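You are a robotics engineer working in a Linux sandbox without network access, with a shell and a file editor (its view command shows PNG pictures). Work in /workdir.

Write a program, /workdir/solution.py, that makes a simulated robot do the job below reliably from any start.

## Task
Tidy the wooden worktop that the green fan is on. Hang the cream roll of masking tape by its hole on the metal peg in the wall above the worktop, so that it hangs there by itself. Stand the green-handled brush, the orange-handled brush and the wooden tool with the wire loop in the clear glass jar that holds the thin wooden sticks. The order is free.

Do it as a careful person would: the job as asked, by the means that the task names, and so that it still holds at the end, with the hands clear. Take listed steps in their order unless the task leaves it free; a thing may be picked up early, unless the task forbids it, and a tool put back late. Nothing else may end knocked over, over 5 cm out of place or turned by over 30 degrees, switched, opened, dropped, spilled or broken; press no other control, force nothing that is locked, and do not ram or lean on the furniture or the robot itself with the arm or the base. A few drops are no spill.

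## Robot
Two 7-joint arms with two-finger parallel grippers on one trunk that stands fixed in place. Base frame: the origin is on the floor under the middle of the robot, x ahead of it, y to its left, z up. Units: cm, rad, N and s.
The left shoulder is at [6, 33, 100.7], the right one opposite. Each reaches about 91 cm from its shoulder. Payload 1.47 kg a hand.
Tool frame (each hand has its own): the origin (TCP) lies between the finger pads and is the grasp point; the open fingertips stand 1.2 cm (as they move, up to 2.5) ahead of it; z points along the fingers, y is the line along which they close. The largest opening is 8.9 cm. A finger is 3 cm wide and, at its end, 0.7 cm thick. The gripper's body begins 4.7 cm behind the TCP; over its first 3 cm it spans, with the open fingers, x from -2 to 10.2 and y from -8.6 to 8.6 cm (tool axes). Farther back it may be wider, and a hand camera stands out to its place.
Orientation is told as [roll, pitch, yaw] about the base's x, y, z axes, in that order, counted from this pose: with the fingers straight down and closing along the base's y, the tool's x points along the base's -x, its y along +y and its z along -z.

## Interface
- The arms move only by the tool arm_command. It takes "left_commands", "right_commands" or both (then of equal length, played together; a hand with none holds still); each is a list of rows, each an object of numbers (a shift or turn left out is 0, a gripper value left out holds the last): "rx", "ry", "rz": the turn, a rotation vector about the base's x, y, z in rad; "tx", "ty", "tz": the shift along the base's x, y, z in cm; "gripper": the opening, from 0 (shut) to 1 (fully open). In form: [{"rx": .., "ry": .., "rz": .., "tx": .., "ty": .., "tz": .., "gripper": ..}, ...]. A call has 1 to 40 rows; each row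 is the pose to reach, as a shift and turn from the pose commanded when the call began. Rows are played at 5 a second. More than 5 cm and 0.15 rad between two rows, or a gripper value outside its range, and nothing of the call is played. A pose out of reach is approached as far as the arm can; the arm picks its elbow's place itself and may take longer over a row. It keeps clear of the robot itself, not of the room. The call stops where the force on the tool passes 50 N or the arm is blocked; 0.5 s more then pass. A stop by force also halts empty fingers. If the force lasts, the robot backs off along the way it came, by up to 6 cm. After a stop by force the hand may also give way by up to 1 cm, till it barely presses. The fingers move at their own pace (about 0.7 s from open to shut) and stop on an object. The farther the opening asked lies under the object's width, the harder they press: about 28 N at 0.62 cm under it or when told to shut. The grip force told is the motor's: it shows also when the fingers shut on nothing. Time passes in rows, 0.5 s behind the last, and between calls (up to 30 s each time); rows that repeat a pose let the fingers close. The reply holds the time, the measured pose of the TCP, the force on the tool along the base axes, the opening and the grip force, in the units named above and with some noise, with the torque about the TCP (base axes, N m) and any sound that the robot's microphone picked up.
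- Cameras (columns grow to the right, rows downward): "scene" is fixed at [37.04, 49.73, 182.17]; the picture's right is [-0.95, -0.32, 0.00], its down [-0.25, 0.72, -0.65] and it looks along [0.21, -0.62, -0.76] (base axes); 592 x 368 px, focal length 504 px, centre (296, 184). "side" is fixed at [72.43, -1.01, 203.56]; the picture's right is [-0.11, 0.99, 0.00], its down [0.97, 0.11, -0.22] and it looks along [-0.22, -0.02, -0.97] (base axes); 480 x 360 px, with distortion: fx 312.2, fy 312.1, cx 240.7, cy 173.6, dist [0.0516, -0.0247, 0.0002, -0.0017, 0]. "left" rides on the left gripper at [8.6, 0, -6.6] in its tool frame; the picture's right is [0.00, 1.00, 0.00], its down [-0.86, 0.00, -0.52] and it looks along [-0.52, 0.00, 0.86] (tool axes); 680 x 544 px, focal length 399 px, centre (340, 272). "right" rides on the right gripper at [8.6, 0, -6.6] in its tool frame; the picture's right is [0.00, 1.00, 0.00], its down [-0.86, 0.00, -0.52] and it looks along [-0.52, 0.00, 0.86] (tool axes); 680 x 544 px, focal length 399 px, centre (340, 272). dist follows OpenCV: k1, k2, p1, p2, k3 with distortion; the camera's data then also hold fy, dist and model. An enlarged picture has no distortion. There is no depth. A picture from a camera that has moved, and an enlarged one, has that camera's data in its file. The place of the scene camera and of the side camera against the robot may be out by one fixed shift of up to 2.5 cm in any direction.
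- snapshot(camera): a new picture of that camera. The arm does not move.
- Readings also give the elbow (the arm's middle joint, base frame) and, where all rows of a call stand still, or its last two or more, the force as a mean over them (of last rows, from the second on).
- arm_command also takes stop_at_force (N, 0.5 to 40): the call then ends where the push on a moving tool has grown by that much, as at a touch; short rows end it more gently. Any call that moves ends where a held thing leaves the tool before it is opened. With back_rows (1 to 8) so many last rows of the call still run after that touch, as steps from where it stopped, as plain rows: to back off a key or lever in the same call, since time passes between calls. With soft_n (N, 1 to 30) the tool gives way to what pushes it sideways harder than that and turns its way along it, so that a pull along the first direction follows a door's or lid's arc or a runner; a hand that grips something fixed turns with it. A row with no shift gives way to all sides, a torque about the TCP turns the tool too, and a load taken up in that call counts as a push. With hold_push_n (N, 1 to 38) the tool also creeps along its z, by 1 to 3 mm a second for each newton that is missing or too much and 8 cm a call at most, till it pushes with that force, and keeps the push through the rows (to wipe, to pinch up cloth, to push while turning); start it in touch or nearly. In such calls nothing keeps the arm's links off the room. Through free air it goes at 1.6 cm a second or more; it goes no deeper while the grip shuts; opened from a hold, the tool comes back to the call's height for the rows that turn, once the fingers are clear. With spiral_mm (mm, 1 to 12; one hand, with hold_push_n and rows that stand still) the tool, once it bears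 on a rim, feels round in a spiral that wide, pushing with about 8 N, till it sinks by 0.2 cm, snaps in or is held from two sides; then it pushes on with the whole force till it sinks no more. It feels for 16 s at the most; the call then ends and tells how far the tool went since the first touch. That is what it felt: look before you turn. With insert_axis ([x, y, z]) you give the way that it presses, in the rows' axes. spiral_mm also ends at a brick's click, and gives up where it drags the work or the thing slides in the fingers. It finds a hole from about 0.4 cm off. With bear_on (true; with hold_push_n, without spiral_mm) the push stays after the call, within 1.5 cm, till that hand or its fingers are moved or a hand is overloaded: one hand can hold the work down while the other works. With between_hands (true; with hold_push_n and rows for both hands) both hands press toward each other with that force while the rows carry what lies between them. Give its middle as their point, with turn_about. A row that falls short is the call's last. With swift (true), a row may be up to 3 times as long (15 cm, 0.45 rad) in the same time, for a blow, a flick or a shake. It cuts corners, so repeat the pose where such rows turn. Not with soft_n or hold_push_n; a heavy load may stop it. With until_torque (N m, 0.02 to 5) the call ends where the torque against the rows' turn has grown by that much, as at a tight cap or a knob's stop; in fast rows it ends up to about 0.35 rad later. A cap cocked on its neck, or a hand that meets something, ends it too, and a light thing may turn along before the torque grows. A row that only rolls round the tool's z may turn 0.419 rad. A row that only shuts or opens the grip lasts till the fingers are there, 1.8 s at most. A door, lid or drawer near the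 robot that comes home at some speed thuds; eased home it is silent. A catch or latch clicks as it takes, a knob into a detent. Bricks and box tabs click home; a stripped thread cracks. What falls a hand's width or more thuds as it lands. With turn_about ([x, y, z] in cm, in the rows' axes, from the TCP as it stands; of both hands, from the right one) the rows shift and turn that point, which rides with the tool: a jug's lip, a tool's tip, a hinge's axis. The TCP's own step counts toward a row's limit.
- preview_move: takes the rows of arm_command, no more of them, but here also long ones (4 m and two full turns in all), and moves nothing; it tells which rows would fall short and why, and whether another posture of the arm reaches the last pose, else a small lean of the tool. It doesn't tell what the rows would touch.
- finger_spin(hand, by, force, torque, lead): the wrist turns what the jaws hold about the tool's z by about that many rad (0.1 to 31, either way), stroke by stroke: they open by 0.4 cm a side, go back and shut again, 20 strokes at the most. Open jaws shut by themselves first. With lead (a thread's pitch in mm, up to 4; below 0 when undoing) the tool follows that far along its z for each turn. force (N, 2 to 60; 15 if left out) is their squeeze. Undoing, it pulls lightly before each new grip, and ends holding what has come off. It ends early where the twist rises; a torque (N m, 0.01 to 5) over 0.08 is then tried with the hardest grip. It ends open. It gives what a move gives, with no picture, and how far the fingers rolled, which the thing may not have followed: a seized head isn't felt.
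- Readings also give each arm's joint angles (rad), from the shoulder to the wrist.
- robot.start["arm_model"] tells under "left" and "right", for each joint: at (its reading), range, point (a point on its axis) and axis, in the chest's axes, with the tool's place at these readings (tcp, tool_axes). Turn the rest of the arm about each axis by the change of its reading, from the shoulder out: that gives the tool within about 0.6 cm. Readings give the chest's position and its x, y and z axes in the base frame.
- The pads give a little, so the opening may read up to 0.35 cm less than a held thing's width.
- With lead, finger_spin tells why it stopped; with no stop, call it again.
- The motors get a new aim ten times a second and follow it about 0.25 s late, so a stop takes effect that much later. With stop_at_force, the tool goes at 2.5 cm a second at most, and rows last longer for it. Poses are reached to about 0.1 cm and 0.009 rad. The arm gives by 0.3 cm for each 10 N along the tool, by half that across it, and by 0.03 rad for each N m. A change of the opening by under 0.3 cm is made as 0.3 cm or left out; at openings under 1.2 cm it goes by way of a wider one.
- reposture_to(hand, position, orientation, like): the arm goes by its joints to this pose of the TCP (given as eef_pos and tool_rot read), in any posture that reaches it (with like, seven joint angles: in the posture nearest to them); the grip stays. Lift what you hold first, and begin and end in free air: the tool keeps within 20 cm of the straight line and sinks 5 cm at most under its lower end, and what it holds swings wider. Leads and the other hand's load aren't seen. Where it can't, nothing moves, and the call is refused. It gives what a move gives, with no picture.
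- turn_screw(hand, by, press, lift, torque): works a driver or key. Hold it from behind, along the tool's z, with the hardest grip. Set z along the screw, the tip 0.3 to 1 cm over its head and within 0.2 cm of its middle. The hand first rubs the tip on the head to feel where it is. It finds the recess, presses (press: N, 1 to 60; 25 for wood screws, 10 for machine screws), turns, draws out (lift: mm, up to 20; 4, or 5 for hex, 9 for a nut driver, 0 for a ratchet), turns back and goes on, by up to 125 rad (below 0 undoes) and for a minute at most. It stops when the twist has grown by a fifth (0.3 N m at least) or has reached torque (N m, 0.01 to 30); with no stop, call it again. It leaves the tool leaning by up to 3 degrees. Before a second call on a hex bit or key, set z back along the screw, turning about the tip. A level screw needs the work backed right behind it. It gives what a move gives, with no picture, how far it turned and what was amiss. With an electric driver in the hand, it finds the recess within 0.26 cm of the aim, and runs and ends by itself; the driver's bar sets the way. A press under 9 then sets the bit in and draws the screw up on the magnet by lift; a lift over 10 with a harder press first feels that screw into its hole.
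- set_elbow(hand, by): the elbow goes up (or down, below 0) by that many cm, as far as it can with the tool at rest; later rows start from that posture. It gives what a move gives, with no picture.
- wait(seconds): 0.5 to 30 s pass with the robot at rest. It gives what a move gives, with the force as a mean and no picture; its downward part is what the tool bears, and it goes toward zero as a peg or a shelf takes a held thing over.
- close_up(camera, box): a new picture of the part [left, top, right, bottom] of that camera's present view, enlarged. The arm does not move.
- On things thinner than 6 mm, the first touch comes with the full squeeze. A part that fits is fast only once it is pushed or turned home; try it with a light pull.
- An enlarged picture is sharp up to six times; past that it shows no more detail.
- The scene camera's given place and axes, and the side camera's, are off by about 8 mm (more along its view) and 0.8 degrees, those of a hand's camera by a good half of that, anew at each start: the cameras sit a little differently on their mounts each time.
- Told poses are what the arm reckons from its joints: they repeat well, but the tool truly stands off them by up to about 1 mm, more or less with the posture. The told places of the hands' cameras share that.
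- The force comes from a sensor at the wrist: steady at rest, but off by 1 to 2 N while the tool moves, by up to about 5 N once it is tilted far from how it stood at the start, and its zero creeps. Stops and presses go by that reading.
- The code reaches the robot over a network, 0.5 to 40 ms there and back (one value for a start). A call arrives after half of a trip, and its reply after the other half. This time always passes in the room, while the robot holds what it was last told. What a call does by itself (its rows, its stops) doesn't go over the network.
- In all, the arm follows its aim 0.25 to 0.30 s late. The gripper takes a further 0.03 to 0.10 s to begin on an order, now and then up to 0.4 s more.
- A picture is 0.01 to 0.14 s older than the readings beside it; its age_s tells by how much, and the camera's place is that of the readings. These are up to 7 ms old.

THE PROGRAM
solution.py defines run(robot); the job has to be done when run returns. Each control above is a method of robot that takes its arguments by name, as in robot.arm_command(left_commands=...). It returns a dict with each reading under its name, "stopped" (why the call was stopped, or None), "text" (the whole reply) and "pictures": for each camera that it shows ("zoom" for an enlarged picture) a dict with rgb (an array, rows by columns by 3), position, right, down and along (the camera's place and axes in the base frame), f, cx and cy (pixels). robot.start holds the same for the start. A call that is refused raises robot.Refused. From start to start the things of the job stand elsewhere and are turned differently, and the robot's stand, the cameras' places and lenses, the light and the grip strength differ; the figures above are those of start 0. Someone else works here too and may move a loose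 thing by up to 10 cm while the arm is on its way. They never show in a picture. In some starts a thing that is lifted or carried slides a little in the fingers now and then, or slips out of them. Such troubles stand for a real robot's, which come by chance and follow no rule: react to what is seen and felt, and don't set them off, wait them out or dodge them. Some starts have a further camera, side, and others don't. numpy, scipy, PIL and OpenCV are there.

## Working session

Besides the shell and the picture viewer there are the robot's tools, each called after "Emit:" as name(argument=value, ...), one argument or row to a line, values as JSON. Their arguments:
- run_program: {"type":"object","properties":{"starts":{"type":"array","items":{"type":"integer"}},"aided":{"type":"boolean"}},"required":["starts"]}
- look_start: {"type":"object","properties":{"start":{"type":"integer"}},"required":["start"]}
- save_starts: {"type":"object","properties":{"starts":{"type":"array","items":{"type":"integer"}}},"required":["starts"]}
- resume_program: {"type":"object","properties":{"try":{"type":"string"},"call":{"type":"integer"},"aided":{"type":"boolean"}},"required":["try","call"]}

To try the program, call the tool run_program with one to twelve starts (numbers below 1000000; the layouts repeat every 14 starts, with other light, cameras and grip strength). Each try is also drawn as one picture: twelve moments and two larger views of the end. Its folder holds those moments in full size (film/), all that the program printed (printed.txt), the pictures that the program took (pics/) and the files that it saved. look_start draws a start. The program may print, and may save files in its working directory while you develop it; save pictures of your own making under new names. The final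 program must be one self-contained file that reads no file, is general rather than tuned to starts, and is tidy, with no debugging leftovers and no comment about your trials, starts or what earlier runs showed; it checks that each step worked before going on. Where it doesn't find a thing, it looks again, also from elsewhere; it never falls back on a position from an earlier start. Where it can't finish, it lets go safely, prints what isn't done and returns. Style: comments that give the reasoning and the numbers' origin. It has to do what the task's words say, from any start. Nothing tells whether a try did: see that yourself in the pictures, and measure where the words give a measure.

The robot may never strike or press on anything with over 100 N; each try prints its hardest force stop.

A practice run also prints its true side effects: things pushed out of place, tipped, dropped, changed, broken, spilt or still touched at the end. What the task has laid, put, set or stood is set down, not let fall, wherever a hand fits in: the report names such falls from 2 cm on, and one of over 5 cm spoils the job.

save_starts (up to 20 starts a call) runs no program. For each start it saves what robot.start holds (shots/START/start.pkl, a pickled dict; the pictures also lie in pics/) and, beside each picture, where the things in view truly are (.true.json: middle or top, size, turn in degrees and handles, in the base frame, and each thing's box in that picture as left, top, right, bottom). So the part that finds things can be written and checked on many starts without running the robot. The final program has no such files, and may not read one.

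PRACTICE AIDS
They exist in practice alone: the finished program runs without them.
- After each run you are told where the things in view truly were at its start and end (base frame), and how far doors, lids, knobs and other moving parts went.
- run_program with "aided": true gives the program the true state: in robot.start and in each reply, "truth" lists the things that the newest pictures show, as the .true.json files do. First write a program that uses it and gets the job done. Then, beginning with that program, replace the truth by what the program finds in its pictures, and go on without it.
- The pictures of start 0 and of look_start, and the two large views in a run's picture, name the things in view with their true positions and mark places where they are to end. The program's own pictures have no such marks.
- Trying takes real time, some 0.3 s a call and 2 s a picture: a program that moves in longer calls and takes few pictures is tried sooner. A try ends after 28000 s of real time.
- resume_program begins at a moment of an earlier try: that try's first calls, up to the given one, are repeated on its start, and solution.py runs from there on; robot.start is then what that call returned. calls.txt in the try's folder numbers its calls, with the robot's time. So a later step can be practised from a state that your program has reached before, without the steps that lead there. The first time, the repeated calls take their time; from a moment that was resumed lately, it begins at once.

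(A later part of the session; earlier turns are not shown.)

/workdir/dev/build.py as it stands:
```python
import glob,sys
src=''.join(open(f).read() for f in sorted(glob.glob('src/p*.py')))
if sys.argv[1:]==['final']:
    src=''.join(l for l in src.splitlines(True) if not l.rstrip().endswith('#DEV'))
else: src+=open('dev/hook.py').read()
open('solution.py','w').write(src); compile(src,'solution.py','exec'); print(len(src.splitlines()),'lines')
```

```bash
cd /workdir && cat dev/hook.py; for d in runs/02[6-9]_start500015 runs/030_start500015; do echo "== $d"; [ -f $d/log.txt ] && grep -E "ODD|PRESS" $d/log.txt | head -3; done
```

```text
# ---- development hook ----
import pickle, sys, traceback, time
_STOP_AT=10**9
_LOG=open('log.txt','w'); _VIEWS=[]; _ST={}
def _fmt(v):
    if isinstance(v,(np.ndarray,list,tuple)):
        try: return str(np.round(np.array(v,float),2).tolist()).replace(' ','')
        except Exception: return str(v)
    return '%.2f'%v if isinstance(v,(float,np.floating)) else str(v)
def note(tag,**k):
    h=_ST.get('hand')
    _LOG.write('%5.0f c%d v%d %s: %s\n'%(h.reading['clock'] if h else 0,_ST.get('calls',0),len(_VIEWS)-1,tag,' '.join(f'{a}={_fmt(b)}' for a,b in k.items()))); _LOG.flush()
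_print=print
def print(*a,**k):
    note('PRINT '+' '.join(map(str,a))); _print(*a,**k)
_SHORT={'masking tape roll':'roll','wire loop tool':'loop','worn green brush':'green','worn orange brush':'orange','stick jar':'jar','kitchen timer':'timer','small drying fan':'fan','findings chest':'box'}
class _Proxy:
    def __init__(s,r): s._r=r; s.start=r.start; s.Refused=r.Refused
    def __getattr__(s,n):
        f=getattr(s._r,n)
        def g(**k):
            _ST['calls']=_ST.get('calls',0)+1
            r=f(**k); _ST['last']=r
            if n=='arm_command' and r['stopped'] and 'stop_at_force' not in k: note('STOP',why=r['stopped'][:70],at=r['right_eef_pos'],w=r['right_gripper_width'])
            if n=='arm_command' and r['stopped'] and 'stop_at_force' in k and 'as much as was asked' not in r['stopped']: note('stop',why=r['stopped'])
            if n not in ('preview_move','snapshot','close_up'):
                odd=[f'{a} {b}' for a,b in r.items() if a not in s.start and a not in ('text','stopped','pictures','truth') and not a.startswith(('stopped','stops so far','hardest press')) and 'mean force' not in a and 'joints allow' not in a]
                if odd: note('ODD '+n,what=' | '.join(odd)[:300])
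                hp=[b for a,b in r.items() if a.startswith('hardest press')]
                if hp and hp[0]!=_ST.get('hp'): _ST['hp']=hp[0]; note('PRESS',n=hp[0])
                le=np.array(r['left_elbow'])
                if np.linalg.norm(le-_ST.get('le',0))>0.5: _ST['le']=le; note('left elbow '+n,at=le,tcp=r['left_eef_pos'])
                _ST.setdefault('relbow',[]).append(r['right_elbow'])
            if _ST['calls']>=_STOP_AT: raise KeyError('dev stop')
            if n=='preview_move' and 'every row' not in r['text']: note('preview',t=r['text'][:250])
            return r
        return g
_pic=Hand.picture
def _picture(self,zoom=None,around=None):
    _ST['hand']=self
    v=_pic(self,zoom,around); T={_SHORT[o['name']]:o for o in _ST['last'].get('truth',[]) if o['name'] in _SHORT}
    who=[f.name for f in traceback.extract_stack()[:-1] if f.name not in('picture','look','<listcomp>')][-1]
    p={'f':v.f,'cx':v.centre[0]+0.5,'cy':v.centre[1]+0.5,'position':v.told_eye,'right':v.told_axes[:,0],'down':v.told_axes[:,1],'along':v.told_axes[:,2]}
    _VIEWS.append(dict(who=who,jpg=cv2.imencode('.png',v.rgb)[1].tobytes(),p=p,pose=v.tool_pose,opening=v.opening,truth=T,joints=self.reading['right_joint angles']))
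    for n,o in T.items():
        c=np.array(o.get('centre',o.get('top'))); 
        if 'centre' not in o: c=c+[0,0,4.8]
        near=np.linalg.norm(c-v.tool_pose[0])<9 and v.opening<1.5 and n not in('jar','timer','box','fan')
        if near: note('   truth in hand '+n,at=(c-v.tool_pose[0])@v.tool_pose[1],yaw=o.get('yaw'),tilt=o.get('tilt'))
        elif n in _ST and np.linalg.norm(_ST[n]-c)>0.25: note('   truth moved '+n,to=c,by=c-_ST[n],yaw=o.get('yaw'),tilt=o.get('tilt'))
        _ST[n]=c
    return v
Hand.picture=_picture
_init=Scene.__init__
def _scene_init(self,hand): _init(self,hand); _ST['scene']=self; _ST['hand']=hand
Scene.__init__=_scene_init
_ff=Worktop.find_fixtures
def _find_fixtures(self,views):
    _ff(self,views); note('fixtures',z=self.z,**{k:v[0].corners.mean(0)[:2] for k,v in self.solids.items()})
Worktop.find_fixtures=_find_fixtures
_run=run
def run(robot):
    t0=time.time()
    try: _run(_Proxy(robot))
    except Exception as e:
        note('EXCEPTION',tb=traceback.format_exc()[-900:]); _print('EXC',repr(e))
    s=_ST['scene']; note('end',real=time.time()-t0,relbow_min=np.min(_ST['relbow'],0),relbow_max=np.max(_ST['relbow'],0))
    pickle.dump(dict(views=_VIEWS,mount=s.hand.mount,top=s.top and dict(z=s.top.z,wood=s.top.wood,low=s.top.low,high=s.top.high,solids={k:[x.corners for x in v] for k,v in s.top.solids.items()}),jar=s.jar,peg=s.peg),open('data.pkl','wb'))
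== runs/026_start500015
== runs/027_start500015
== runs/028_start500015
    0 c1 v-1 ODD arm_command: what=left joints allow a turn about the tool's z of [1.047, -6.283] | the left forearm leant on something, up to 31 N 
    0 c3 v0 ODD arm_command: what=right joints allow a turn about the tool's z of [5.411, -0.698] | the left forearm leant on something, up to 36 N 
    0 c3 v0 PRESS: n=35 N
== runs/029_start500015
== runs/030_start500015
    0 c1 v-1 ODD arm_command: what=the left forearm leant on something, up to 30 N 
    0 c3 v0 ODD arm_command: what=the left forearm leant on something, up to 35 N 
    0 c3 v0 PRESS: n=35 N
```

```bash
cd /workdir && python dev/build.py final && cp solution.py dev/final_v4.py && sed -n 1,420p solution.py
```

```text
1594 lines
import collections
import contextlib
import functools
import itertools

import cv2
import numpy as np
from scipy import ndimage
from scipy.optimize import least_squares, minimize
from scipy.spatial import ConvexHull
from scipy.spatial.transform import Rotation

# ---------------------------------------------------------------------------
# Geometry. Lengths are in cm; a pose is (position, 3x3 matrix of the tool's axes).
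# ---------------------------------------------------------------------------

UP = np.array([0.0, 0.0, 1.0])
FINGERS_DOWN = np.diag([-1.0, 1.0, -1.0])    # the tool's axes at roll = pitch = yaw = 0
FULL_OPENING = 8.9
CAMERA_AT = np.array([8.6, 0.0, -6.6])       # the hand camera in the tool frame
CAMERA_AXES = np.array([[0.0, -0.855, -0.518], [1.0, 0.0, 0.0], [0.0, -0.518, 0.855]])


def unit(v):
    return np.asarray(v, float) / np.linalg.norm(v)


def heading(angle):
    """Level unit vector(s) at this angle from the base's x."""
    return np.stack([np.cos(angle), np.sin(angle), np.zeros_like(angle)], -1)


def bearing(v):
    return np.arctan2(v[1], v[0])


def wrap(angle):
    return (angle + np.pi) % (2 * np.pi) - np.pi


def turn(vector):
    return Rotation.from_rotvec(vector).as_matrix()


def turn_between(a, b):
    """Rotation vector, in base axes, that takes the axes a to the axes b."""
    return Rotation.from_matrix(b @ a.T).as_rotvec()


def axes(z, x):
    """Right-handed axes with this z, and x as near to the given one as can be."""
    z = unit(z)
    x = unit(x - z * np.dot(x, z))
    return np.column_stack([x, np.cross(z, x), z])


def camera_pose(eye, target, side):
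    """Tool pose that aims the hand camera from eye at target, the camera on that side of the hand."""
    along = unit(target - eye)
    down = -axes(along, side)[:, 0]
    tool = Rotation.from_matrix(np.column_stack([np.cross(down, along), down, along]) @ CAMERA_AXES.T).as_matrix()
    return eye - tool @ CAMERA_AT, tool


def fingertip(opening):
    """How far the fingertips stand ahead of the TCP. They swing on 5.5 cm links, which gives the
    stated 1.2 cm when fully open and 2.55 cm when nearly shut."""
    return np.sqrt(5.5 ** 2 - (opening / 2 - 0.82) ** 2) - 2.94


def finger_parts(opening):
    """Corners of the convex parts of both fingers, in the tool frame (measured in side views)."""
    half, tip = opening / 2, fingertip(opening)
    swing = np.arcsin((half - 0.82) / 5.5) + 0.48
    elbow = (3.5 + 5.3 * np.sin(swing), -9.1 + 5.3 * np.cos(swing))
    outlines = [  # half width along x, outline in y and z
        (1.5, [(half, tip), (half + 0.7, tip), (half + 0.7, tip - 4.1), (half, tip - 4.1)]),              # pad
        (0.9, [(half, tip - 0.6), (half + 1.4, tip - 0.6), (half + 1.4, tip - 4.1), (half, tip - 4.1)]),  # rib
        (1.5, [(half + 0.1, tip - 3.9), (half + 1.9, tip - 3.9), (2.7, -7.6), (1.3, -7.6)]),              # inner link
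        (0.7, [(half + 1.9, tip - 4.2), elbow, (5.0, -7.6), (half + 0.5, tip - 5.2)]),                    # outer link
    ]
    return [np.array([(x, side * y, z) for x in (-width, width) for y, z in outline])
            for side in (-1, 1) for width, outline in outlines]


class View:
    """One picture of the hand camera, and the geometry to go between pixels and the base frame."""

    def __init__(self, picture, tool_pose, opening, mount):
        self.rgb = np.ascontiguousarray(picture["rgb"])
        self.f, self.centre = picture["f"], np.array([picture["cx"], picture["cy"]]) - 0.5
        self.told_eye = np.array(picture["position"], float)
        self.told_axes = np.column_stack([picture["right"], picture["down"], picture["along"]])
        self.tool_pose, self.opening = tool_pose, opening
        self.set_mount(mount)

    def set_mount(self, mount):
        """mount: how the camera truly sits against its told place (turn and shift, camera axes)."""
        self.axes = self.told_axes @ turn(mount[:3])
        self.eye = self.told_eye + self.told_axes @ mount[3:]

    def project(self, points):
        seen = (np.asarray(points) - self.eye) @ self.axes
        return self.centre + self.f * seen[..., :2] / np.maximum(seen[..., 2:], 1e-3)

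    def rays(self, pixels):
        flat = (np.asarray(pixels, float) - self.centre) / self.f
        rays = np.concatenate([flat, np.ones_like(flat[..., :1])], -1) @ self.axes.T
        return rays / np.linalg.norm(rays, axis=-1, keepdims=True)

    def on_level(self, pixels, z):
        rays = self.rays(pixels)
        return self.eye + rays * (z - self.eye[2]) / np.minimum(rays[..., 2:], -1e-3)

    def sample(self, image, points, outside=0.0):
        """Values of an image of this view's size where the points show."""
        pixels = self.project(points).astype(np.float32)
        count = pixels[..., 0].size
        # remap takes at most 32767 rows and columns, so the points are laid out 1024 to a row.
        sheet = np.resize(pixels, (-(-count // 1024), 1024, 2))
        values = cv2.remap(np.asarray(image, np.float32), sheet, None, cv2.INTER_LINEAR, borderValue=(outside,) * 4)
        return values.reshape((-1,) + image.shape[2:])[:count].reshape(pixels.shape[:-1] + image.shape[2:])

    def unhidden(self, margin=5):
        """1 where the fingers do not hide the room, with a margin in pixels."""
        position, tool = self.tool_pose
        mask = np.ones(self.rgb.shape[:2], np.uint8)
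        for part in finger_parts(self.opening):
            cv2.fillConvexPoly(mask, cv2.convexHull(self.project(position + part @ tool.T).astype(np.int32)), 0)
        return cv2.erode(mask, np.ones((2 * margin + 1,) * 2, np.uint8))


def grid(centre, reach, step, z):
    """Level square of points round a centre: rows run along y, columns along x."""
    steps = np.arange(-round(reach / step), round(reach / step) + 1) * step
    x, y = np.meshgrid(centre[0] + steps, centre[1] + steps)
    return np.stack([x, y, np.full_like(x, z)], -1)


def meet(eye_a, rays_a, eye_b, rays_b):
    """Where pairs of rays pass closest, and by how much they miss each other there."""
    cos = np.sum(rays_a * rays_b, -1, keepdims=True)
    along_a, along_b = (rays_a @ (eye_b - eye_a))[..., None], (rays_b @ (eye_b - eye_a))[..., None]
    spread = np.maximum(1 - cos ** 2, 1e-9)
    a = eye_a + rays_a * (along_a - cos * along_b) / spread
    b = eye_b + rays_b * (cos * along_a - along_b) / spread
    return (a + b) / 2, np.linalg.norm(a - b, axis=-1)


# ---------------------------------------------------------------------------
# The worktop's level and the camera's true mount, from the wood's own grain and stains.
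# ---------------------------------------------------------------------------

def features(gray, mask):
    points, descriptors = cv2.SIFT_create(3000, contrastThreshold=0.01).detectAndCompute(gray, mask)
    return np.array([p.pt for p in points]).reshape(-1, 2), descriptors


def matches(a, b):
    """Pixels of the features that two pictures clearly share (Lowe's ratio test)."""
    if min(len(a[0]), len(b[0])) < 2:
        return np.zeros((0, 2)), np.zeros((0, 2))
    pairs = [m for m, runner_up in cv2.BFMatcher().knnMatch(a[1], b[1], k=2) if m.distance < 0.8 * runner_up.distance]
    return a[0][[m.queryIdx for m in pairs]], b[0][[m.trainIdx for m in pairs]]


def rough_top(first, second):
    """Middle of the level surface that fills most of two views taken a short step apart, or None."""
    pixels = matches(*(features(cv2.cvtColor(v.rgb, cv2.COLOR_RGB2GRAY), v.unhidden(40)) for v in (first, second)))
    points, miss = meet(first.eye, first.rays(pixels[0]), second.eye, second.rays(pixels[1]))
    # Only what lies within the arms' reach counts: that leaves out the floor.
    points = points[(miss < 0.5) & (np.linalg.norm(points - first.eye, axis=1) < 95)]
    company = np.abs(points[:, 2, None] - points[:, 2]) < 1.0
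    if len(points) == 0 or company.sum(1).max() < 40:
        return None
    level = points[company[company.sum(1).argmax()]]
    return np.append(np.percentile(level[:, :2], [3, 97], axis=0).mean(0), np.median(level[:, 2]))


def calibrate(views, middle):
    """The mount and the worktop's height at which all views put its marks in the same places.
    Returns them with those marks, or None if the views do not agree."""
    ground, step = grid(middle, 40, 0.1, middle[2]), 0.1
    found = []
    for view in views:
        flat = view.sample(cv2.cvtColor(view.rgb, cv2.COLOR_RGB2GRAY), ground).astype(np.uint8)
        found.append(features(flat, (view.sample(view.unhidden(40), ground) > 0.99).astype(np.uint8)))
    warmth, pairs = [cv2.GaussianBlur(tones(view.rgb)[..., 1:].sum(-1), (0, 0), 6) for view in views], []
    for i, j in itertools.combinations(range(len(views)), 2):
        a, b = (ground[0, 0] + np.pad(p * step, ((0, 0), (0, 1))) for p in matches(found[i], found[j]))
        near = np.linalg.norm(a - b, axis=1) < 4.0      # the stated errors shift a mark by less than this
        if near.any():
            pairs.append((views[i], a[near], views[j], b[near], views[i].sample(warmth[i], a[near])))
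    if not pairs:
        return None
    # The sink's rim is about as high as the worktop, but in any light its log of red/blue is 0.37 lower.
    least = np.percentile(np.concatenate([warm for *_, warm in pairs]), 80) - 0.28
    links = [(first, first.project(a[warm > least]), second, second.project(b[warm > least]))
             for first, a, second, b, warm in pairs]

    def places(guess):
        for view in views:
            view.set_mount(guess[:6])
        return (np.concatenate([a.on_level(pixels, guess[6]) for a, pixels, _, _ in links]),
                np.concatenate([b.on_level(pixels, guess[6]) for _, _, b, pixels in links]))

    def misfit(guess):
        return np.subtract(*places(guess))[:, :2].ravel()

    guess = np.append(np.zeros(6), middle[2])
    if misfit(guess).size < 200:
        return None
    for tolerance in (0.5, 0.15, 0.05):     # marks on things that stand up drop out as this shrinks
        guess = least_squares(misfit, guess, loss="cauchy", f_scale=tolerance, x_scale=[0.02] * 3 + [1] * 4).x
    a, b = places(guess)
    marks = a[np.linalg.norm(a - b, axis=1) < 0.15]
    return (guess[:6], guess[6], marks) if len(marks) >= 100 else None


# ---------------------------------------------------------------------------
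# The worktop and what stands on it. Sizes and colours were measured in the hand camera's pictures.
# ---------------------------------------------------------------------------

def cylinder(start, along, radius):
    angles = np.linspace(0, 2 * np.pi, 16, endpoint=False)
    ring = radius * heading(angles) @ axes(along, np.roll(along, 1)).T + start
    return np.concatenate([ring, ring + along])


def block(low, high):
    return np.array(list(itertools.product(*zip(low, high))), float)


# Things that must not be touched: their tone against the wood, the convex parts that show that
# tone, and further parts; all from the middle of the foot. They stand square to the worktop.
FIXTURES = {
    "fan": ((0.15, -0.40, -0.19),
            [cylinder((0, 0, 0), (0, 0, 1.8), 6.4), cylinder((-2.7, 0, 13.5), (5.1, 0, 0), 8.7)],
            [cylinder((2, 0, 13.5), (4.5, 0, 0), 3.3), block((-4.8, -2, 0), (5.5, 2, 3.3)),
             block((-2, -2, 0), (5.5, 2, 11))]),
    "drawers": ((-0.45, -0.33, -0.37),
                [block((-6, -10.4, 0), (6, 10.4, 9.8))],
                [block((-6.5, -10.4, 0), (-6, 10.4, 9.8))]
                + [block((-8.1, y - 1.3, 0.8), (-6, y + 1.3, 7.0)) for y in (-6.8, 0, 6.8)]),
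    "timer": ((-0.9, 1.1, -0.1),
              [cylinder((0, 0, 3.8), (0, 0, 1.7), 3.0)],
              [cylinder((0, 0, 0), (0, 0, 6.2), 3.3)]),
}


class Solid:
    """A convex obstacle."""

    def __init__(self, corners):
        self.corners, self.faces = corners, np.unique(ConvexHull(corners).equations.round(6), axis=0)

    def clearance(self, points):
        """Least distance to the points; near edges and corners it errs on the low side."""
        return (points @ self.faces[:, :3].T + self.faces[:, 3]).max(-1).min(-1)


def tones(rgb):
    """Log of green, of red/green and of green/blue: light and colour cast only add constants to these."""
    log = np.log(rgb.astype(np.float32) + 4)
    return np.stack([log[..., 1], log[..., 0] - log[..., 1], log[..., 1] - log[..., 2]], -1)


def outline(view, parts):
    """1 where these convex parts show in the view."""
    mask = np.zeros(view.rgb.shape[:2], np.uint8)
    for corners in parts:
        if np.min((corners - view.eye) @ view.axes[:, 2]) > 0.5:
            pixels = np.clip(view.project(corners), -3e4, 3e4) * 16
            cv2.fillConvexPoly(mask, cv2.convexHull(pixels.round().astype(np.int32)), 1, shift=4)
    return mask


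def best_near(score, guess, steps):
    """Values near the guess with the highest score, and that score. steps: a first stride for each."""
    guess, steps = np.asarray(guess, float), np.asarray(steps, float)
    simplex = np.vstack([np.zeros(len(guess)), np.eye(len(guess))])
    found = minimize(lambda u: -score(guess + u * steps), simplex[0], method="Nelder-Mead",
                     options={"initial_simplex": simplex, "xatol": 0.02, "fatol": np.inf})
    return guess + found.x * steps, -found.fun


def peak(values, points):
    return points[np.unravel_index(values.argmax(), values.shape)]


def flat_picture(views, ground):
    """Median tone of a level grid over the views that show it (0 where none does), and where any does."""
    valid = np.array([v.sample(v.clear, ground) > 0.99 for v in views])[..., None]
    ranked = np.sort(np.where(valid, [v.sample(v.tone, ground) for v in views], np.inf), axis=0)
    count = valid.sum(0)
    pair = [np.take_along_axis(ranked, np.maximum(rank, 0)[None], 0)[0] for rank in ((count - 1) // 2, count // 2)]
    return np.where(count > 0, (pair[0] + pair[1]) / 2, 0).astype(np.float32), count[..., 0] > 0


class Worktop:
    """Height, edges and tone of the worktop, and the obstacles on it."""

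    def __init__(self, views, z, marks):
        self.z, self.feet, self.solids = z, {}, {}
        self.wood = np.median(np.concatenate([v.sample(tones(v.rgb), marks)[v.sample(v.unhidden(), marks) > 0.99]
                                              for v in views]), axis=0)
        # The wood's marks give most of its extent; the edges proper come once the fixtures are known.
        self.low, self.high = np.percentile(marks[:, :2], [2, 98], axis=0) + [[-4], [4]]
        self.find_fixtures([self.adopt(v) for v in views])
        self.find_edges(views)

    @property
    def middle(self):
        return np.append((self.low + self.high) / 2, self.z)

    def adopt(self, view):
        """Give a view its tones against the wood, and a mask of where no finger or fixture is in the way."""
        hiding = [solid.corners for name in FIXTURES for solid in self.solids.get(name, [])]
        view.tone, view.clear = tones(view.rgb) - self.wood, view.unhidden() * (1 - outline(view, hiding))
        return view

    def holds(self, points, margin=0.0):
        """Which points lie over the worktop, at least margin from its edges."""
        flat = np.asarray(points)[..., :2]
        return np.all((flat > self.low + margin) & (flat < self.high - margin), axis=-1)

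    def find_fixtures(self, views):
        """Fit each fixture's outline to the pixels of its tone, and mask the fixtures in the views."""
        for name, (tone, shown, further) in FIXTURES.items():
            offs = [v.tone - np.array(tone, np.float32) for v in views]
            tolerance = 0.07 + 0.2 * np.linalg.norm(tone[1:])
            masks = [(np.hypot(off[..., 1], off[..., 2]) < tolerance) & (np.abs(off[..., 0]) < 0.6) for off in offs]
            ground = grid(self.middle, 36, 0.5, self.z + np.mean(shown[0][:, 2]))
            votes = ndimage.gaussian_filter(np.mean([v.sample(m, ground) for v, m in zip(views, masks)], 0), 4)
            # Pixels of its tone speak for an outline that takes them in, all others a little against.
            gains = [((m - 0.3) * v.unhidden()).astype(np.float32) for v, m in zip(views, masks)]

            def cover(foot):
                parts = [part + np.append(foot, self.z) for part in shown]
                return sum(float(gain[outline(v, parts) > 0].sum()) for v, gain in zip(views, gains))

            foot, score = best_near(cover, peak(votes * self.holds(ground), ground)[:2], (2, 2))
            # Fits scatter by half a centimetre. The first had the most views, so it stays unless the thing has moved.
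            if score > 0 and np.linalg.norm(foot - self.feet.get(name, np.inf)) > 1:
                self.feet[name] = foot
                self.solids[name] = [Solid(part + np.append(foot, self.z)) for part in shown + further]
        for view in views:
            self.adopt(view)

    def find_edges(self, views):
        """Each edge is the first line, going outward, along which the wood ends or the tone jumps."""
        ground = grid(self.middle, 45, 0.25, self.z)
        flat, inside = flat_picture(views, ground)[0], self.holds(ground, 5)
        for axis, (sheet, places) in enumerate([(flat[inside.any(1)], ground[0, 1:-1, 0]),
                                                (flat[:, inside.any(0)].swapaxes(0, 1), ground[1:-1, 0, 1])]):
            foreign = np.linalg.norm(sheet[:, 1:-1] * (0.2, 1, 1), axis=-1) > 0.22
            jumps = np.linalg.norm((sheet[:, 2:] - sheet[:, :-2]) * (0.5, 1, 1), axis=-1) > 0.12
            # The median keeps a brush that lies along a line from counting as the end of the wood.
            edges = places[(ndimage.median_filter(foreign.mean(0), 9) > 0.25) | (jumps.mean(0) > 0.6)]
            self.low[axis] = np.max(edges[edges < self.low[axis] + 5], initial=self.low[axis] - 8)
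            self.high[axis] = np.min(edges[edges > self.high[axis] - 5], initial=self.high[axis] + 15)


# ---------------------------------------------------------------------------
# The three tools. Places along a tool count from its foot, the end of the handle.
# ---------------------------------------------------------------------------

GREY = np.array([0.0, -0.22, -0.27])     # the tone of anything colourless against the wood
# A tool in plain view scores 0.65 to 0.9, half hidden about 0.35. Cord and grain score up to 0.43.
TOOL_PLAIN, TOOL_SEEN, TOOL_GLIMPSED = 0.58, 0.48, 0.2
TOOL_STANDS = 0.3       # behind the glass it scores 0.3 to 0.65


class Tool:
    """Shape and colour of a tool: a coloured handle, then a colourless head (ferrule, bristles)."""

    def __init__(self, name, tone, contrast, handle, head, length, radii, pinch):
        self.name, self.tone, self.contrast = name, np.array(tone), contrast
        self.handle, self.head, self.length = handle, head, length
        self.radii = radii      # at the foot, half way along the handle, at its end, at the head's end
        self.pinch = pinch      # where it is held for the jar: on the ferrule, so that most of it hangs below

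    def radius(self, along):
        return np.interp(along, (0, self.handle / 2, self.handle, self.head), self.radii)

    def unlikeness(self, tone):
        """How far each tone is from the handle's and from the head's. Brightness counts less, for shadows.
        Nothing colourless passes for a handle, however pale: that rules out the fan's cord."""
        handle = np.linalg.norm((tone - self.tone) * (0.4, 1, 1), axis=-1) / self.contrast
        head = np.linalg.norm((tone - GREY) * (0.1, 1, 1), axis=-1) / 0.2
        return np.stack([np.maximum(handle, 3.5 - 3 * head), head], -1).astype(np.float32)


TOOLS = [
    # The pale handle's tone is set brighter than it is, so that it stands out in glare as in shade.
    Tool("wire loop tool", (0.8, -0.08, -0.05), 0.15, 7.75, 9.45, 11.45, (0.27, 0.45, 0.36, 0.3), pinch=8.8),
    Tool("green brush", (-0.4, -0.6, 0.04), 0.35, 12.05, 15.7, 16.05, (0.14, 0.29, 0.29, 0.2), pinch=12.7),
    Tool("orange brush", (0.0, 0.35, 0.5), 0.3, 12.05, 15.7, 16.05, (0.14, 0.29, 0.29, 0.2), pinch=12.7),
]


def tool_points(tool, place):
    return np.linspace(place[0], place[0] + tool.length * place[1], 12)


class ToolMatch:
    """Scores a place of a tool in some views: the share of it that stands out in its own colours."""

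    def __init__(self, tool, views):
        self.views, self.images = views, [np.dstack([tool.unlikeness(v.tone), v.clear]) for v in views]
        self.along = np.arange(-1.45, tool.head, 0.1)
        radius = tool.radius(self.along)[:, None]
        self.across = np.hstack([radius * (-0.7, 0, 0.7), radius + (0.12, 0.3), -radius - (0.12, 0.3)])
        # The handle's colour just beyond its ends counts against a place: that pins it lengthwise.
        on_handle, on_head = (self.along > 0) & (self.along < tool.handle), self.along > tool.handle
        beyond = ~on_handle & (self.along < tool.handle + 1.5)
        self.weights = np.column_stack([(on_handle - 0.7 * beyond) / on_handle.sum(), on_head / on_head.sum()])
        self.lengths = np.array([tool.handle, tool.head - tool.handle]) / tool.head

    def __call__(self, foot, direction):
```

```bash
cd /workdir && sed -n 420,800p solution.py
```

```text
    def __call__(self, foot, direction):
        return float(self.shares(foot, direction) @ self.lengths)

    def shares(self, foot, direction):
        """The scores of the handle and of the head."""
        axis = foot + self.along[:, None] * direction
        found, seen = 0, 0
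        for view, image in zip(self.views, self.images):
            side = unit(np.cross(direction, view.eye - foot))
            values = view.sample(image, axis[:, None] + self.across[..., None] * side)
            flanks = np.minimum(values[:, 3:5, :2].mean(1), values[:, 5:, :2].mean(1))
            inside, clear = values[:, :3, :2].mean(1), values[..., 2:].min(1) > 0.99
            found = found + clear * np.tanh(1.5 * np.maximum(flanks - inside, -0.05))
            seen = seen + clear
        return np.sum(self.weights * found / np.maximum(seen, 1), axis=0)


def find_lying_tool(tool, views, top, centre, reach):
    """The likeliest place (foot and direction) of the tool on the worktop within reach of centre, and its score."""
    step, height = 0.125, top.z + max(tool.radii)
    ground = grid(centre, reach, step, height)
    flat, seen = flat_picture(views, ground)
    layers = np.dstack([tool.unlikeness(flat), seen & top.holds(ground, -0.5)])
    size, flank = len(ground), round((max(tool.radii) + 0.3) / step)
    handle, head = round(tool.handle / step), round((tool.head - tool.handle) / step)
    candidates = []
    for angle in np.radians(np.arange(0, 360, 3)):
        # In a copy turned by this angle the tool runs along the rows, so running sums score every place.
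        warp = cv2.getRotationMatrix2D((size // 2, size // 2), np.degrees(angle), 1)
        warp[:, 2] += size // 5
        turned = cv2.blur(cv2.warpAffine(layers, warp, (size + size // 5 * 2,) * 2), (4, 2))
        flanks = np.minimum(np.roll(turned, flank, 0), np.roll(turned, -flank, 0))
        sums = np.cumsum(np.clip(flanks - turned, 0, 0.7) * (turned[..., 2:] > 0.99), axis=1)
        scores = (sums[:, handle:-head, 0] - sums[:, :-handle - head, 0]
                  + sums[:, handle + head:, 1] - sums[:, handle:-head, 1])
        row, column = np.unravel_index(scores.argmax(), scores.shape)
        foot = ground[0, 0, :2] + step * (cv2.invertAffineTransform(warp) @ (column, row, 1))
        candidates.append((np.append(foot, height), heading(angle)))
    match = ToolMatch(tool, views)
    foot, direction = max(candidates, key=lambda place: match(*place))
    # The handle alone matches either way round; the finer fit of both ways tells which end has the head.
    place, score = max((fit_lying_tool(match, foot, direction),
                        fit_lying_tool(match, foot + direction * tool.handle, -direction)), key=lambda fit: fit[1])
    # A streak may pass for a handle, but has no grey head on it; only an edge of the worktop may have both.
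    whole = match.shares(*place).min() > TOOL_GLIMPSED and top.holds(place[0] + tool.length / 2 * place[1], 0.7)
    return place, score if whole else 0.0


def fit_lying_tool(match, foot, direction):
    """The best place near this one, and its score."""
    side = np.cross(UP, direction)

    def placed(at_foot, further, along):     # sideways at the foot and 10 cm from it, and along the tool
        return foot + along * direction + at_foot * side, unit(10 * direction + (further - at_foot) * side)

    shifts, score = best_near(lambda shifts: match(*placed(*shifts)), np.zeros(3), (0.15, 0.15, 0.5))
    return placed(*shifts), score


def held_tool(tool, view, gripped):
    """The held tool's foot and direction in the tool frame, or None if it does not show. From where it was
    gripped it can slide and pivot between the pads. The camera lies in that plane and sees an upright bar,
    whose two ends tell both. The foot has to have bare wood behind it."""
    (position, frame), step = view.tool_pose, 0.05
    along = np.arange(-6, tool.head, step)
    axis = gripped[0] + along[:, None] * gripped[1]

    def tone(aside):
        return view.sample(view.tone, position + (axis + np.multiply.outer(aside, (0, 1, 0))) @ frame.T)

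    # The ferrule begins where the hue steps from the handle's to grey; brightness says nothing between the pads.
    hue = tone(np.outer((-0.12, 0, 0.12), np.ones_like(along))).mean(0)[:, 1:]
    coloured = np.linalg.norm(hue - GREY[1:], axis=-1) - np.linalg.norm(hue - tool.tone[1:], axis=-1)
    steps = np.correlate(coloured, np.repeat((1, -1), round(0.8 / step)), "same") * step
    end = np.argmax(np.where(np.abs(along - tool.handle + 1) < 2, steps, -np.inf))
    # From there outward, the handle runs as far as it keeps its own tone against both its flanks.
    runs = []
    for skew in np.arange(-0.04, 0.041, 0.005):
        middle = skew * (tool.pinch - along)
        inside = tone(middle + np.outer((-0.5, 0, 0.5), tool.radius(along))).mean(0)
        flanks = tone(middle + np.outer((-1, 1), tool.radius(np.maximum(along, 3)) + 0.2))
        own = np.median(inside[(along > 1) & (along < tool.handle - 2)], axis=0)
        off = [np.linalg.norm((part - own) * (0.4, 1, 1), axis=-1) / 0.15 for part in (inside, flanks)]
        gains = np.cumsum(np.tanh(np.maximum(off[1].min(0) - off[0], 0))[end::-1] - 0.35) * step
        runs.append((gains.max(), end - gains.argmax(), middle))
    gain, start, middle = max(runs, key=lambda run: run[0])
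    # The foot is one handle's length from the ferrule, on the line of sight to the bar's end. Seen at
    # about 45 degrees, the edge of the blunt end shows one radius further out than its middle.
    eye = (view.eye - position) @ frame
    sight = unit(axis[start] + tool.radii[0] * gripped[1] + (0, middle[start], 0) - eye)
    nearest = eye + sight * (sight @ (axis[end] - eye))
    beyond = tool.handle ** 2 - np.sum((axis[end] - nearest) ** 2)
    if gain < 0.1 * tool.handle or beyond < 0:
        return None
    foot = nearest + np.sqrt(beyond) * sight
    return foot, unit(axis[end] - foot)


def standing_score(tool, view, jar):
    """How well the tool shows standing in the jar in a view from the side, leaning any way."""
    match, side = ToolMatch(tool, [view]), unit(np.cross(UP, view.eye - jar))
    offsets = np.arange(-2.7, 2.8, 0.15)        # across the jar, at its floor and at its rim
    return max(match(jar + JAR_FLOOR * UP + low * side, unit((high - low) * side + (JAR_HEIGHT - JAR_FLOOR) * UP))
               for low, high in itertools.product(offsets, offsets))


# ---------------------------------------------------------------------------
# Round things: the jar, the roll of tape and the plate of the peg.
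# ---------------------------------------------------------------------------

JAR_RADIUS, JAR_HEIGHT, JAR_FLOOR = 3.1, 10.5, 0.5
ROLL_OUTER, ROLL_INNER, ROLL_WIDTH = 4.87, 4.25, 1.9
PEG_RADIUS, PEG_LENGTH, PLATE_RADIUS, PLATE_THICKNESS = 0.35, 7.2, 1.8, 0.3
# The circles that show each thing, as (height along its axis, radius).
JAR_FOOT_CIRCLES = ((JAR_FLOOR, 2.7), (0.05, JAR_RADIUS))      # from the side, the rim hardly shows
JAR_CIRCLES = JAR_FOOT_CIRCLES + ((JAR_HEIGHT, 2.8), (JAR_HEIGHT, JAR_RADIUS))
ROLL_CIRCLES = ((ROLL_WIDTH, ROLL_INNER), (ROLL_WIDTH, ROLL_OUTER))
PLATE_CIRCLES = ((PLATE_THICKNESS / 2, PLATE_RADIUS),)
# In plain view these score about 0.85, 0.45 and 0.65; other things in the room stay under 0.3.
ROLL_SEEN, JAR_SEEN, PLATE_SEEN = 0.38, 0.3, 0.4
WALL_AXES = axes((-1, 0, 0), (0, -1, 0))     # z points out of the wall, at the robot


def edge_field(tone, blur, half):
    """Strength (0 to 1; a half at that slope per pixel) and direction of the edges in a picture of tones.
    The direction is given by the doubled angle of the slope, which ignores an edge's sign."""
    smooth = cv2.GaussianBlur(tone, (0, 0), blur)
    gx, gy = (cv2.Sobel(smooth, cv2.CV_32F, *order) / 8 for order in ((1, 0), (0, 1)))
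    strength = np.sum(gx ** 2 + gy ** 2, -1, keepdims=True) + half ** 2
    return np.dstack([np.sum(gx ** 2 - gy ** 2, -1), np.sum(2 * gx * gy, -1)]) / strength


def circle_scores(views, circles, centre, frame, reach, step):
    """Places for a thing's foot in the plane of frame's x and y, and for each the share of its
    circles along which the views show an edge that runs with the circle."""
    margin = round(max(radius for _, radius in circles) / step) + 3
    offsets = grid((0, 0), margin * step, step, 0)
    distance, twice = np.linalg.norm(offsets, axis=-1), 2 * np.arctan2(offsets[..., 1], offsets[..., 0])
    plane = centre + grid((0, 0), reach + margin * step, step, 0) @ frame.T
    scores = 0
    for height, radius in circles:
        field, seen = np.zeros(plane.shape[:2] + (2,), np.float32), 0
        for view in views:
            sheet = view.sample(np.dstack([view.tone, view.clear]), plane + height * frame[:, 2])
            clear = cv2.erode(sheet[..., 3], np.ones((5, 5))) > 0.99
            field += edge_field(sheet[..., :3], 1.0, 0.03) * clear[..., None]
            seen = seen + clear
        ring = np.exp(-0.5 * ((distance - radius) / step) ** 2)
        field /= np.maximum(seen, len(views) // 2 + 1)[..., None]      # what few views show counts less
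        for part, phase in enumerate((np.cos(twice), np.sin(twice))):
            scores = scores + cv2.filter2D(field[..., part], -1, ring * phase / ring.sum())
    inner = (slice(margin, -margin),) * 2
    return plane[inner], scores[inner] / len(circles)


def find_round(views, circles, centre, frame, reach, allowed=None):
    """Best foot for a round thing within reach of centre, and its score: first coarsely, then finely."""
    places, scores = circle_scores(views, circles, centre, frame, reach, 0.15)
    if allowed:
        scores = scores * allowed(places)
    places, fine = circle_scores(views, circles, peak(scores, places), frame, 0.4, 0.05)
    return peak(fine, places), float(scores.max())


class RollMatch:
    """Scores any pose of the roll in one close view: the share of its four rims that show as edges."""

    def __init__(self, view):
        # In the hand or on the peg, the roll is in front of the fixtures: only the fingers can hide it.
        self.view, self.field = view, edge_field(view.tone, 2.5, 0.015) * view.unhidden()[..., None]
        angles = np.linspace(0, 2 * np.pi, 72, endpoint=False)
        self.rims = np.array([radius * heading(angles) + height * UP
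                              for radius in (ROLL_INNER, ROLL_OUTER) for height in (0, ROLL_WIDTH)])

    def __call__(self, foot, frame):
        points = foot + self.rims @ frame.T
        pixels = self.view.project(points)
        run = np.roll(pixels, 1, 1) - np.roll(pixels, -1, 1)
        twice = 2 * np.arctan2(run[..., 1], run[..., 0])
        field = self.view.sample(self.field, points)
        return -float(np.mean(field[..., 0] * np.cos(twice) + field[..., 1] * np.sin(twice)))


# ---------------------------------------------------------------------------
# The right arm: its shape, its reach, and moves that keep clear of the obstacles.
# ---------------------------------------------------------------------------

SHOULDER = np.array([6.0, -33.0, 100.7])
# From the arm model: the wrist joint lies 24.7 behind the TCP and 7.6 to the side, 19.3 to 64.9 from the shoulder.
WRIST_BACK, WRIST_ASIDE, FOLDED, STRETCH = 24.7, 7.6, 19.3, 64.9
PAD_HALF_WIDTH = 1.5
AMPLE = 4.0     # more room than this makes no difference
HAND_PARTS = [
    block((-2.0, -5.1, -15), (2.9, 5.1, -4.7)), cylinder((0, 0, -8), (0, 0, -8), 3.9),      # body and flange
    block((-6.0, -1.7, -11.7), (-3.0, 1.7, -8)),                                            # cable box
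    block((7.2, -1.4, -9.2), (10.2, 1.4, -5.8)), block((2.9, -1.0, -13), (8.5, 1.0, -8.5)),     # camera and stalk
]


class Trouble(Exception):
    """A step did not work; the message says what was seen or felt."""


def hand_axes(yaw, pitch=0.0, roll=0.0):
    """Tool axes with the camera on the side that yaw points to; pitch swings the fingers from down to that side."""
    return Rotation.from_euler("ZXY", (yaw, roll, -pitch)).as_matrix() @ np.diag([1.0, -1.0, -1.0])


def hand_angles(pose):
    """Yaw, pitch and roll as above, but with yaw counted from the arm's own direction. The last joint
    ends just short of half a turn either way from there, so a move must not pass through half a turn."""
    yaw, roll, pitch = Rotation.from_matrix(pose[1] @ np.diag([1.0, -1.0, -1.0])).as_euler("ZXY")
    return np.array([wrap(yaw - bearing(pose[0] - SHOULDER)), -pitch, roll])


def between(start, goal, stride=3.0):
    """Poses along the straight way, about stride cm and 0.035 rad per cm of stride apart."""
    first, last = hand_angles(start), hand_angles(goal)
    swing = np.linalg.norm(last - first) + abs(bearing(goal[0] - SHOULDER) - bearing(start[0] - SHOULDER))
    count = int(max(np.linalg.norm(goal[0] - start[0]), swing / 0.035) / stride) + 1
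    poses = []
    for share in np.arange(1, count + 1) / count:
        position, (yaw, pitch, roll) = start[0] + share * (goal[0] - start[0]), first + share * (last - first)
        poses.append((position, hand_axes(yaw + bearing(position - SHOULDER), pitch, roll)))
    return poses


def shifted(pose, shift):
    return pose[0] + shift, pose[1]


def wrist(pose):
    behind = pose[0] - WRIST_BACK * pose[1][:, 2]
    return behind + WRIST_ASIDE * axes(pose[1][:, 2], SHOULDER - behind)[:, 0]


def stretch(pose):
    return np.linalg.norm(wrist(pose) - SHOULDER)


def drawn_in(poses, most):
    """The poses, each drawn toward the shoulder as far as it would stretch the arm by more than most."""
    return [shifted(pose, max(stretch(pose) - most, 0) * unit(SHOULDER - wrist(pose))) for pose in poses]


def reachable(pose, spare=0.8):
    """Neither folded up nor stretched out, with that much to spare, and short of the last joint's end."""
    return FOLDED + spare < stretch(pose) < STRETCH - spare and abs(hand_angles(pose)[0]) < 2.85


@functools.lru_cache
def hand_points(opening):
    """Points about 0.7 cm apart on the edges and diagonals of the hand's parts, in the tool frame."""
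    points = np.concatenate([np.linspace(a, b, int(np.linalg.norm(b - a) / 0.7) + 2)
                             for part in finger_parts(opening) + HAND_PARTS
                             for a, b in part[ConvexHull(part).simplices[:, [[0, 1], [1, 2], [2, 0]]].reshape(-1, 2)]])
    return points[np.unique(np.round(points / 0.6), axis=0, return_index=True)[1]]


def clearance(pose, opening, solids, load=()):
    """Least distance of hand, load (points in the tool frame), wrist and forearm from the solids, up to AMPLE."""
    points = pose[0] + np.vstack([hand_points(round(opening, 1)), *load]) @ pose[1].T
    # Wrist and forearm are 5.5 cm balls. Joint 6 has its motor on one side; the elbow is taken on the low side.
    joint, along = wrist(pose), pose[1][:, 2]
    balls = np.vstack([pose[0] - np.outer((19, WRIST_BACK), along), joint + 4 * unit(np.cross(joint - pose[0], along)),
                       joint + np.outer((0, 6, 12, 18, 24), unit(SHOULDER + 12 * UP - joint))])
    middle = points.mean(0, keepdims=True)
    extent = np.linalg.norm(points - middle, axis=1).max()
    return min([AMPLE, *(solid.clearance(balls) - 5.5 for solid in solids),
                *(solid.clearance(points) for solid in solids if solid.clearance(middle) < extent + AMPLE)])


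def route(start, goal, opening, solids, load, level):
    """The shortest of a few ways that stay in reach and clear of the solids: straight out to this level or
    higher, across with 1.2 cm to spare, and straight in. Returns (out and across, in), or None."""
    def clear(poses, least):
        return all(reachable(p, 0.3) and clearance(p, opening, solids, load) > least for p in poses)

    def ways_along(pose, directions):
        room, ways = clearance(pose, opening, solids, load), [(0, pose)]
        for direction in directions:
            last = pose
            for length in (4, 8, 12, 16, 20, 25, 30, 40):
                out = shifted(pose, length * unit(direction))
                if not clear(between(last, out, 1.5), min(room, 1.2) - 0.15):
                    break
                ways.append((length, last := out))
        return [(length, p) for length, p in ways if p[0][2] > level and clearance(p, opening, solids, load) > 1.2]

    def ways_out(pose):
        """Up, back along the fingers or toward the shoulder; from under an overhang, slanting to any side."""
        inward = unit((SHOULDER - pose[0]) * (1, 1, 0))
        all_round = heading(np.radians(np.arange(0, 360, 30)))
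        return (ways_along(pose, (UP, -pose[1][:, 2], UP + 0.5 * inward, UP + 2 * inward))
                or ways_along(pose, [*(UP + 0.3 * all_round), *(UP + 1.5 * all_round)]))

    if not clear([goal], 0.1):
        return None
    pairs = sorted(itertools.product(ways_out(start), ways_out(goal)), key=lambda pair: pair[0][0] + pair[1][0])
    for (_, out), (length, back_in) in pairs:
        across = drawn_in(between(out, back_in), max(STRETCH - 1.5, stretch(out), stretch(back_in)))
        if clear(across[len(across) // 2::4] + across, 1.2):     # the middle first: it fails soonest
            return between(start, out, 2.0) + across, between(back_in, goal, 2.0) if length else []
    return None


class Arm:
    """The chain of joints, from the robot's own model of it."""

    def __init__(self, start, side):
        self.model, self.chest = start["arm_model"][side], np.array(start["chest position"])

    def pose(self, joints):
        model = self.model
        position, tool = np.array(model["tcp"]), np.transpose(model["tool_axes"])
        for point, axis, angle in reversed(list(zip(model["point"], model["axis"], joints - model["at"]))):
            swing = turn(angle * unit(axis))
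            position, tool = point + swing @ (position - point), swing @ tool
        return self.chest + position, tool

    def upright(self, pose):
        """Joint angles for this pose with the elbow on top (joint 3 near 0) and no wrist flip (joint 6 above 0)."""
        def misfit(joints):
            position, tool = self.pose(joints)
            return [*(position - pose[0]), *(30 * turn_between(tool, pose[1])), 0.3 * joints[2], 0.1 * joints[4]]

        low, high = np.transpose(self.model["range"])
        low[5] = 0.25
        guess = [bearing(pose[0] - SHOULDER), 0, 0, 1.5, 0, 1.5, -hand_angles(pose)[0]]
        return least_squares(misfit, np.clip(guess, low, high), bounds=(low, high), ftol=1e-4).x


class Hand:
    """The right hand and its camera."""

    def __init__(self, robot):
        self.robot, self.reading, self.arm, self.mount = robot, robot.start, Arm(robot.start, "right"), np.zeros(6)
        self.first_pose = self.pose

    @property
    def pose(self):
        tool = Rotation.from_euler("xyz", self.reading["right_tool_rot"]).as_matrix() @ FINGERS_DOWN
        return np.array(self.reading["right_eef_pos"], float), tool

    @property
    def opening(self):
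        return self.reading["right_gripper_width"]

    @property
    def shut(self):
        """Shut on nothing: the thinnest thing held keeps the fingers 0.3 cm apart."""
        return self.opening < 0.15

    def rows(self, poses):
        (position, tool), turned, rows = self.pose, np.zeros(3), []
        for place, frame in poses:
            short = turn_between(tool, frame)
            # Past half a turn, the same turn is told the long way round, so that the rows run on smoothly.
            long = short * (1 - 2 * np.pi / max(np.linalg.norm(short), 1e-9))
            turned = long if short @ turned < -1 else short
            rows.append(dict(zip(("tx", "ty", "tz", "rx", "ry", "rz"), map(float, (*place - position, *turned)))))
        return rows

    def play(self, poses, **options):
        """Pass through the poses and settle at the last. Returns why the robot stopped early, or None."""
        poses = poses + poses[-1:] * 2
        for first in range(0, len(poses), 24):      # 24 rows turn by less than half a turn
            self.reading = self.robot.arm_command(right_commands=self.rows(poses[first:first + 24]), **options)
            if self.reading["stopped"]:
                return self.reading["stopped"]
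        position, tool = self.pose
        if np.linalg.norm(position - poses[-1][0]) > 0.6 or np.linalg.norm(turn_between(tool, poses[-1][1])) > 0.05:
            raise Trouble("the arm fell short of its pose")
        return None

    def follow(self, poses):
        stopped = poses and self.play(poses)
        if stopped:
            raise Trouble(stopped)

    def go(self, goal, stride=2.0):
```

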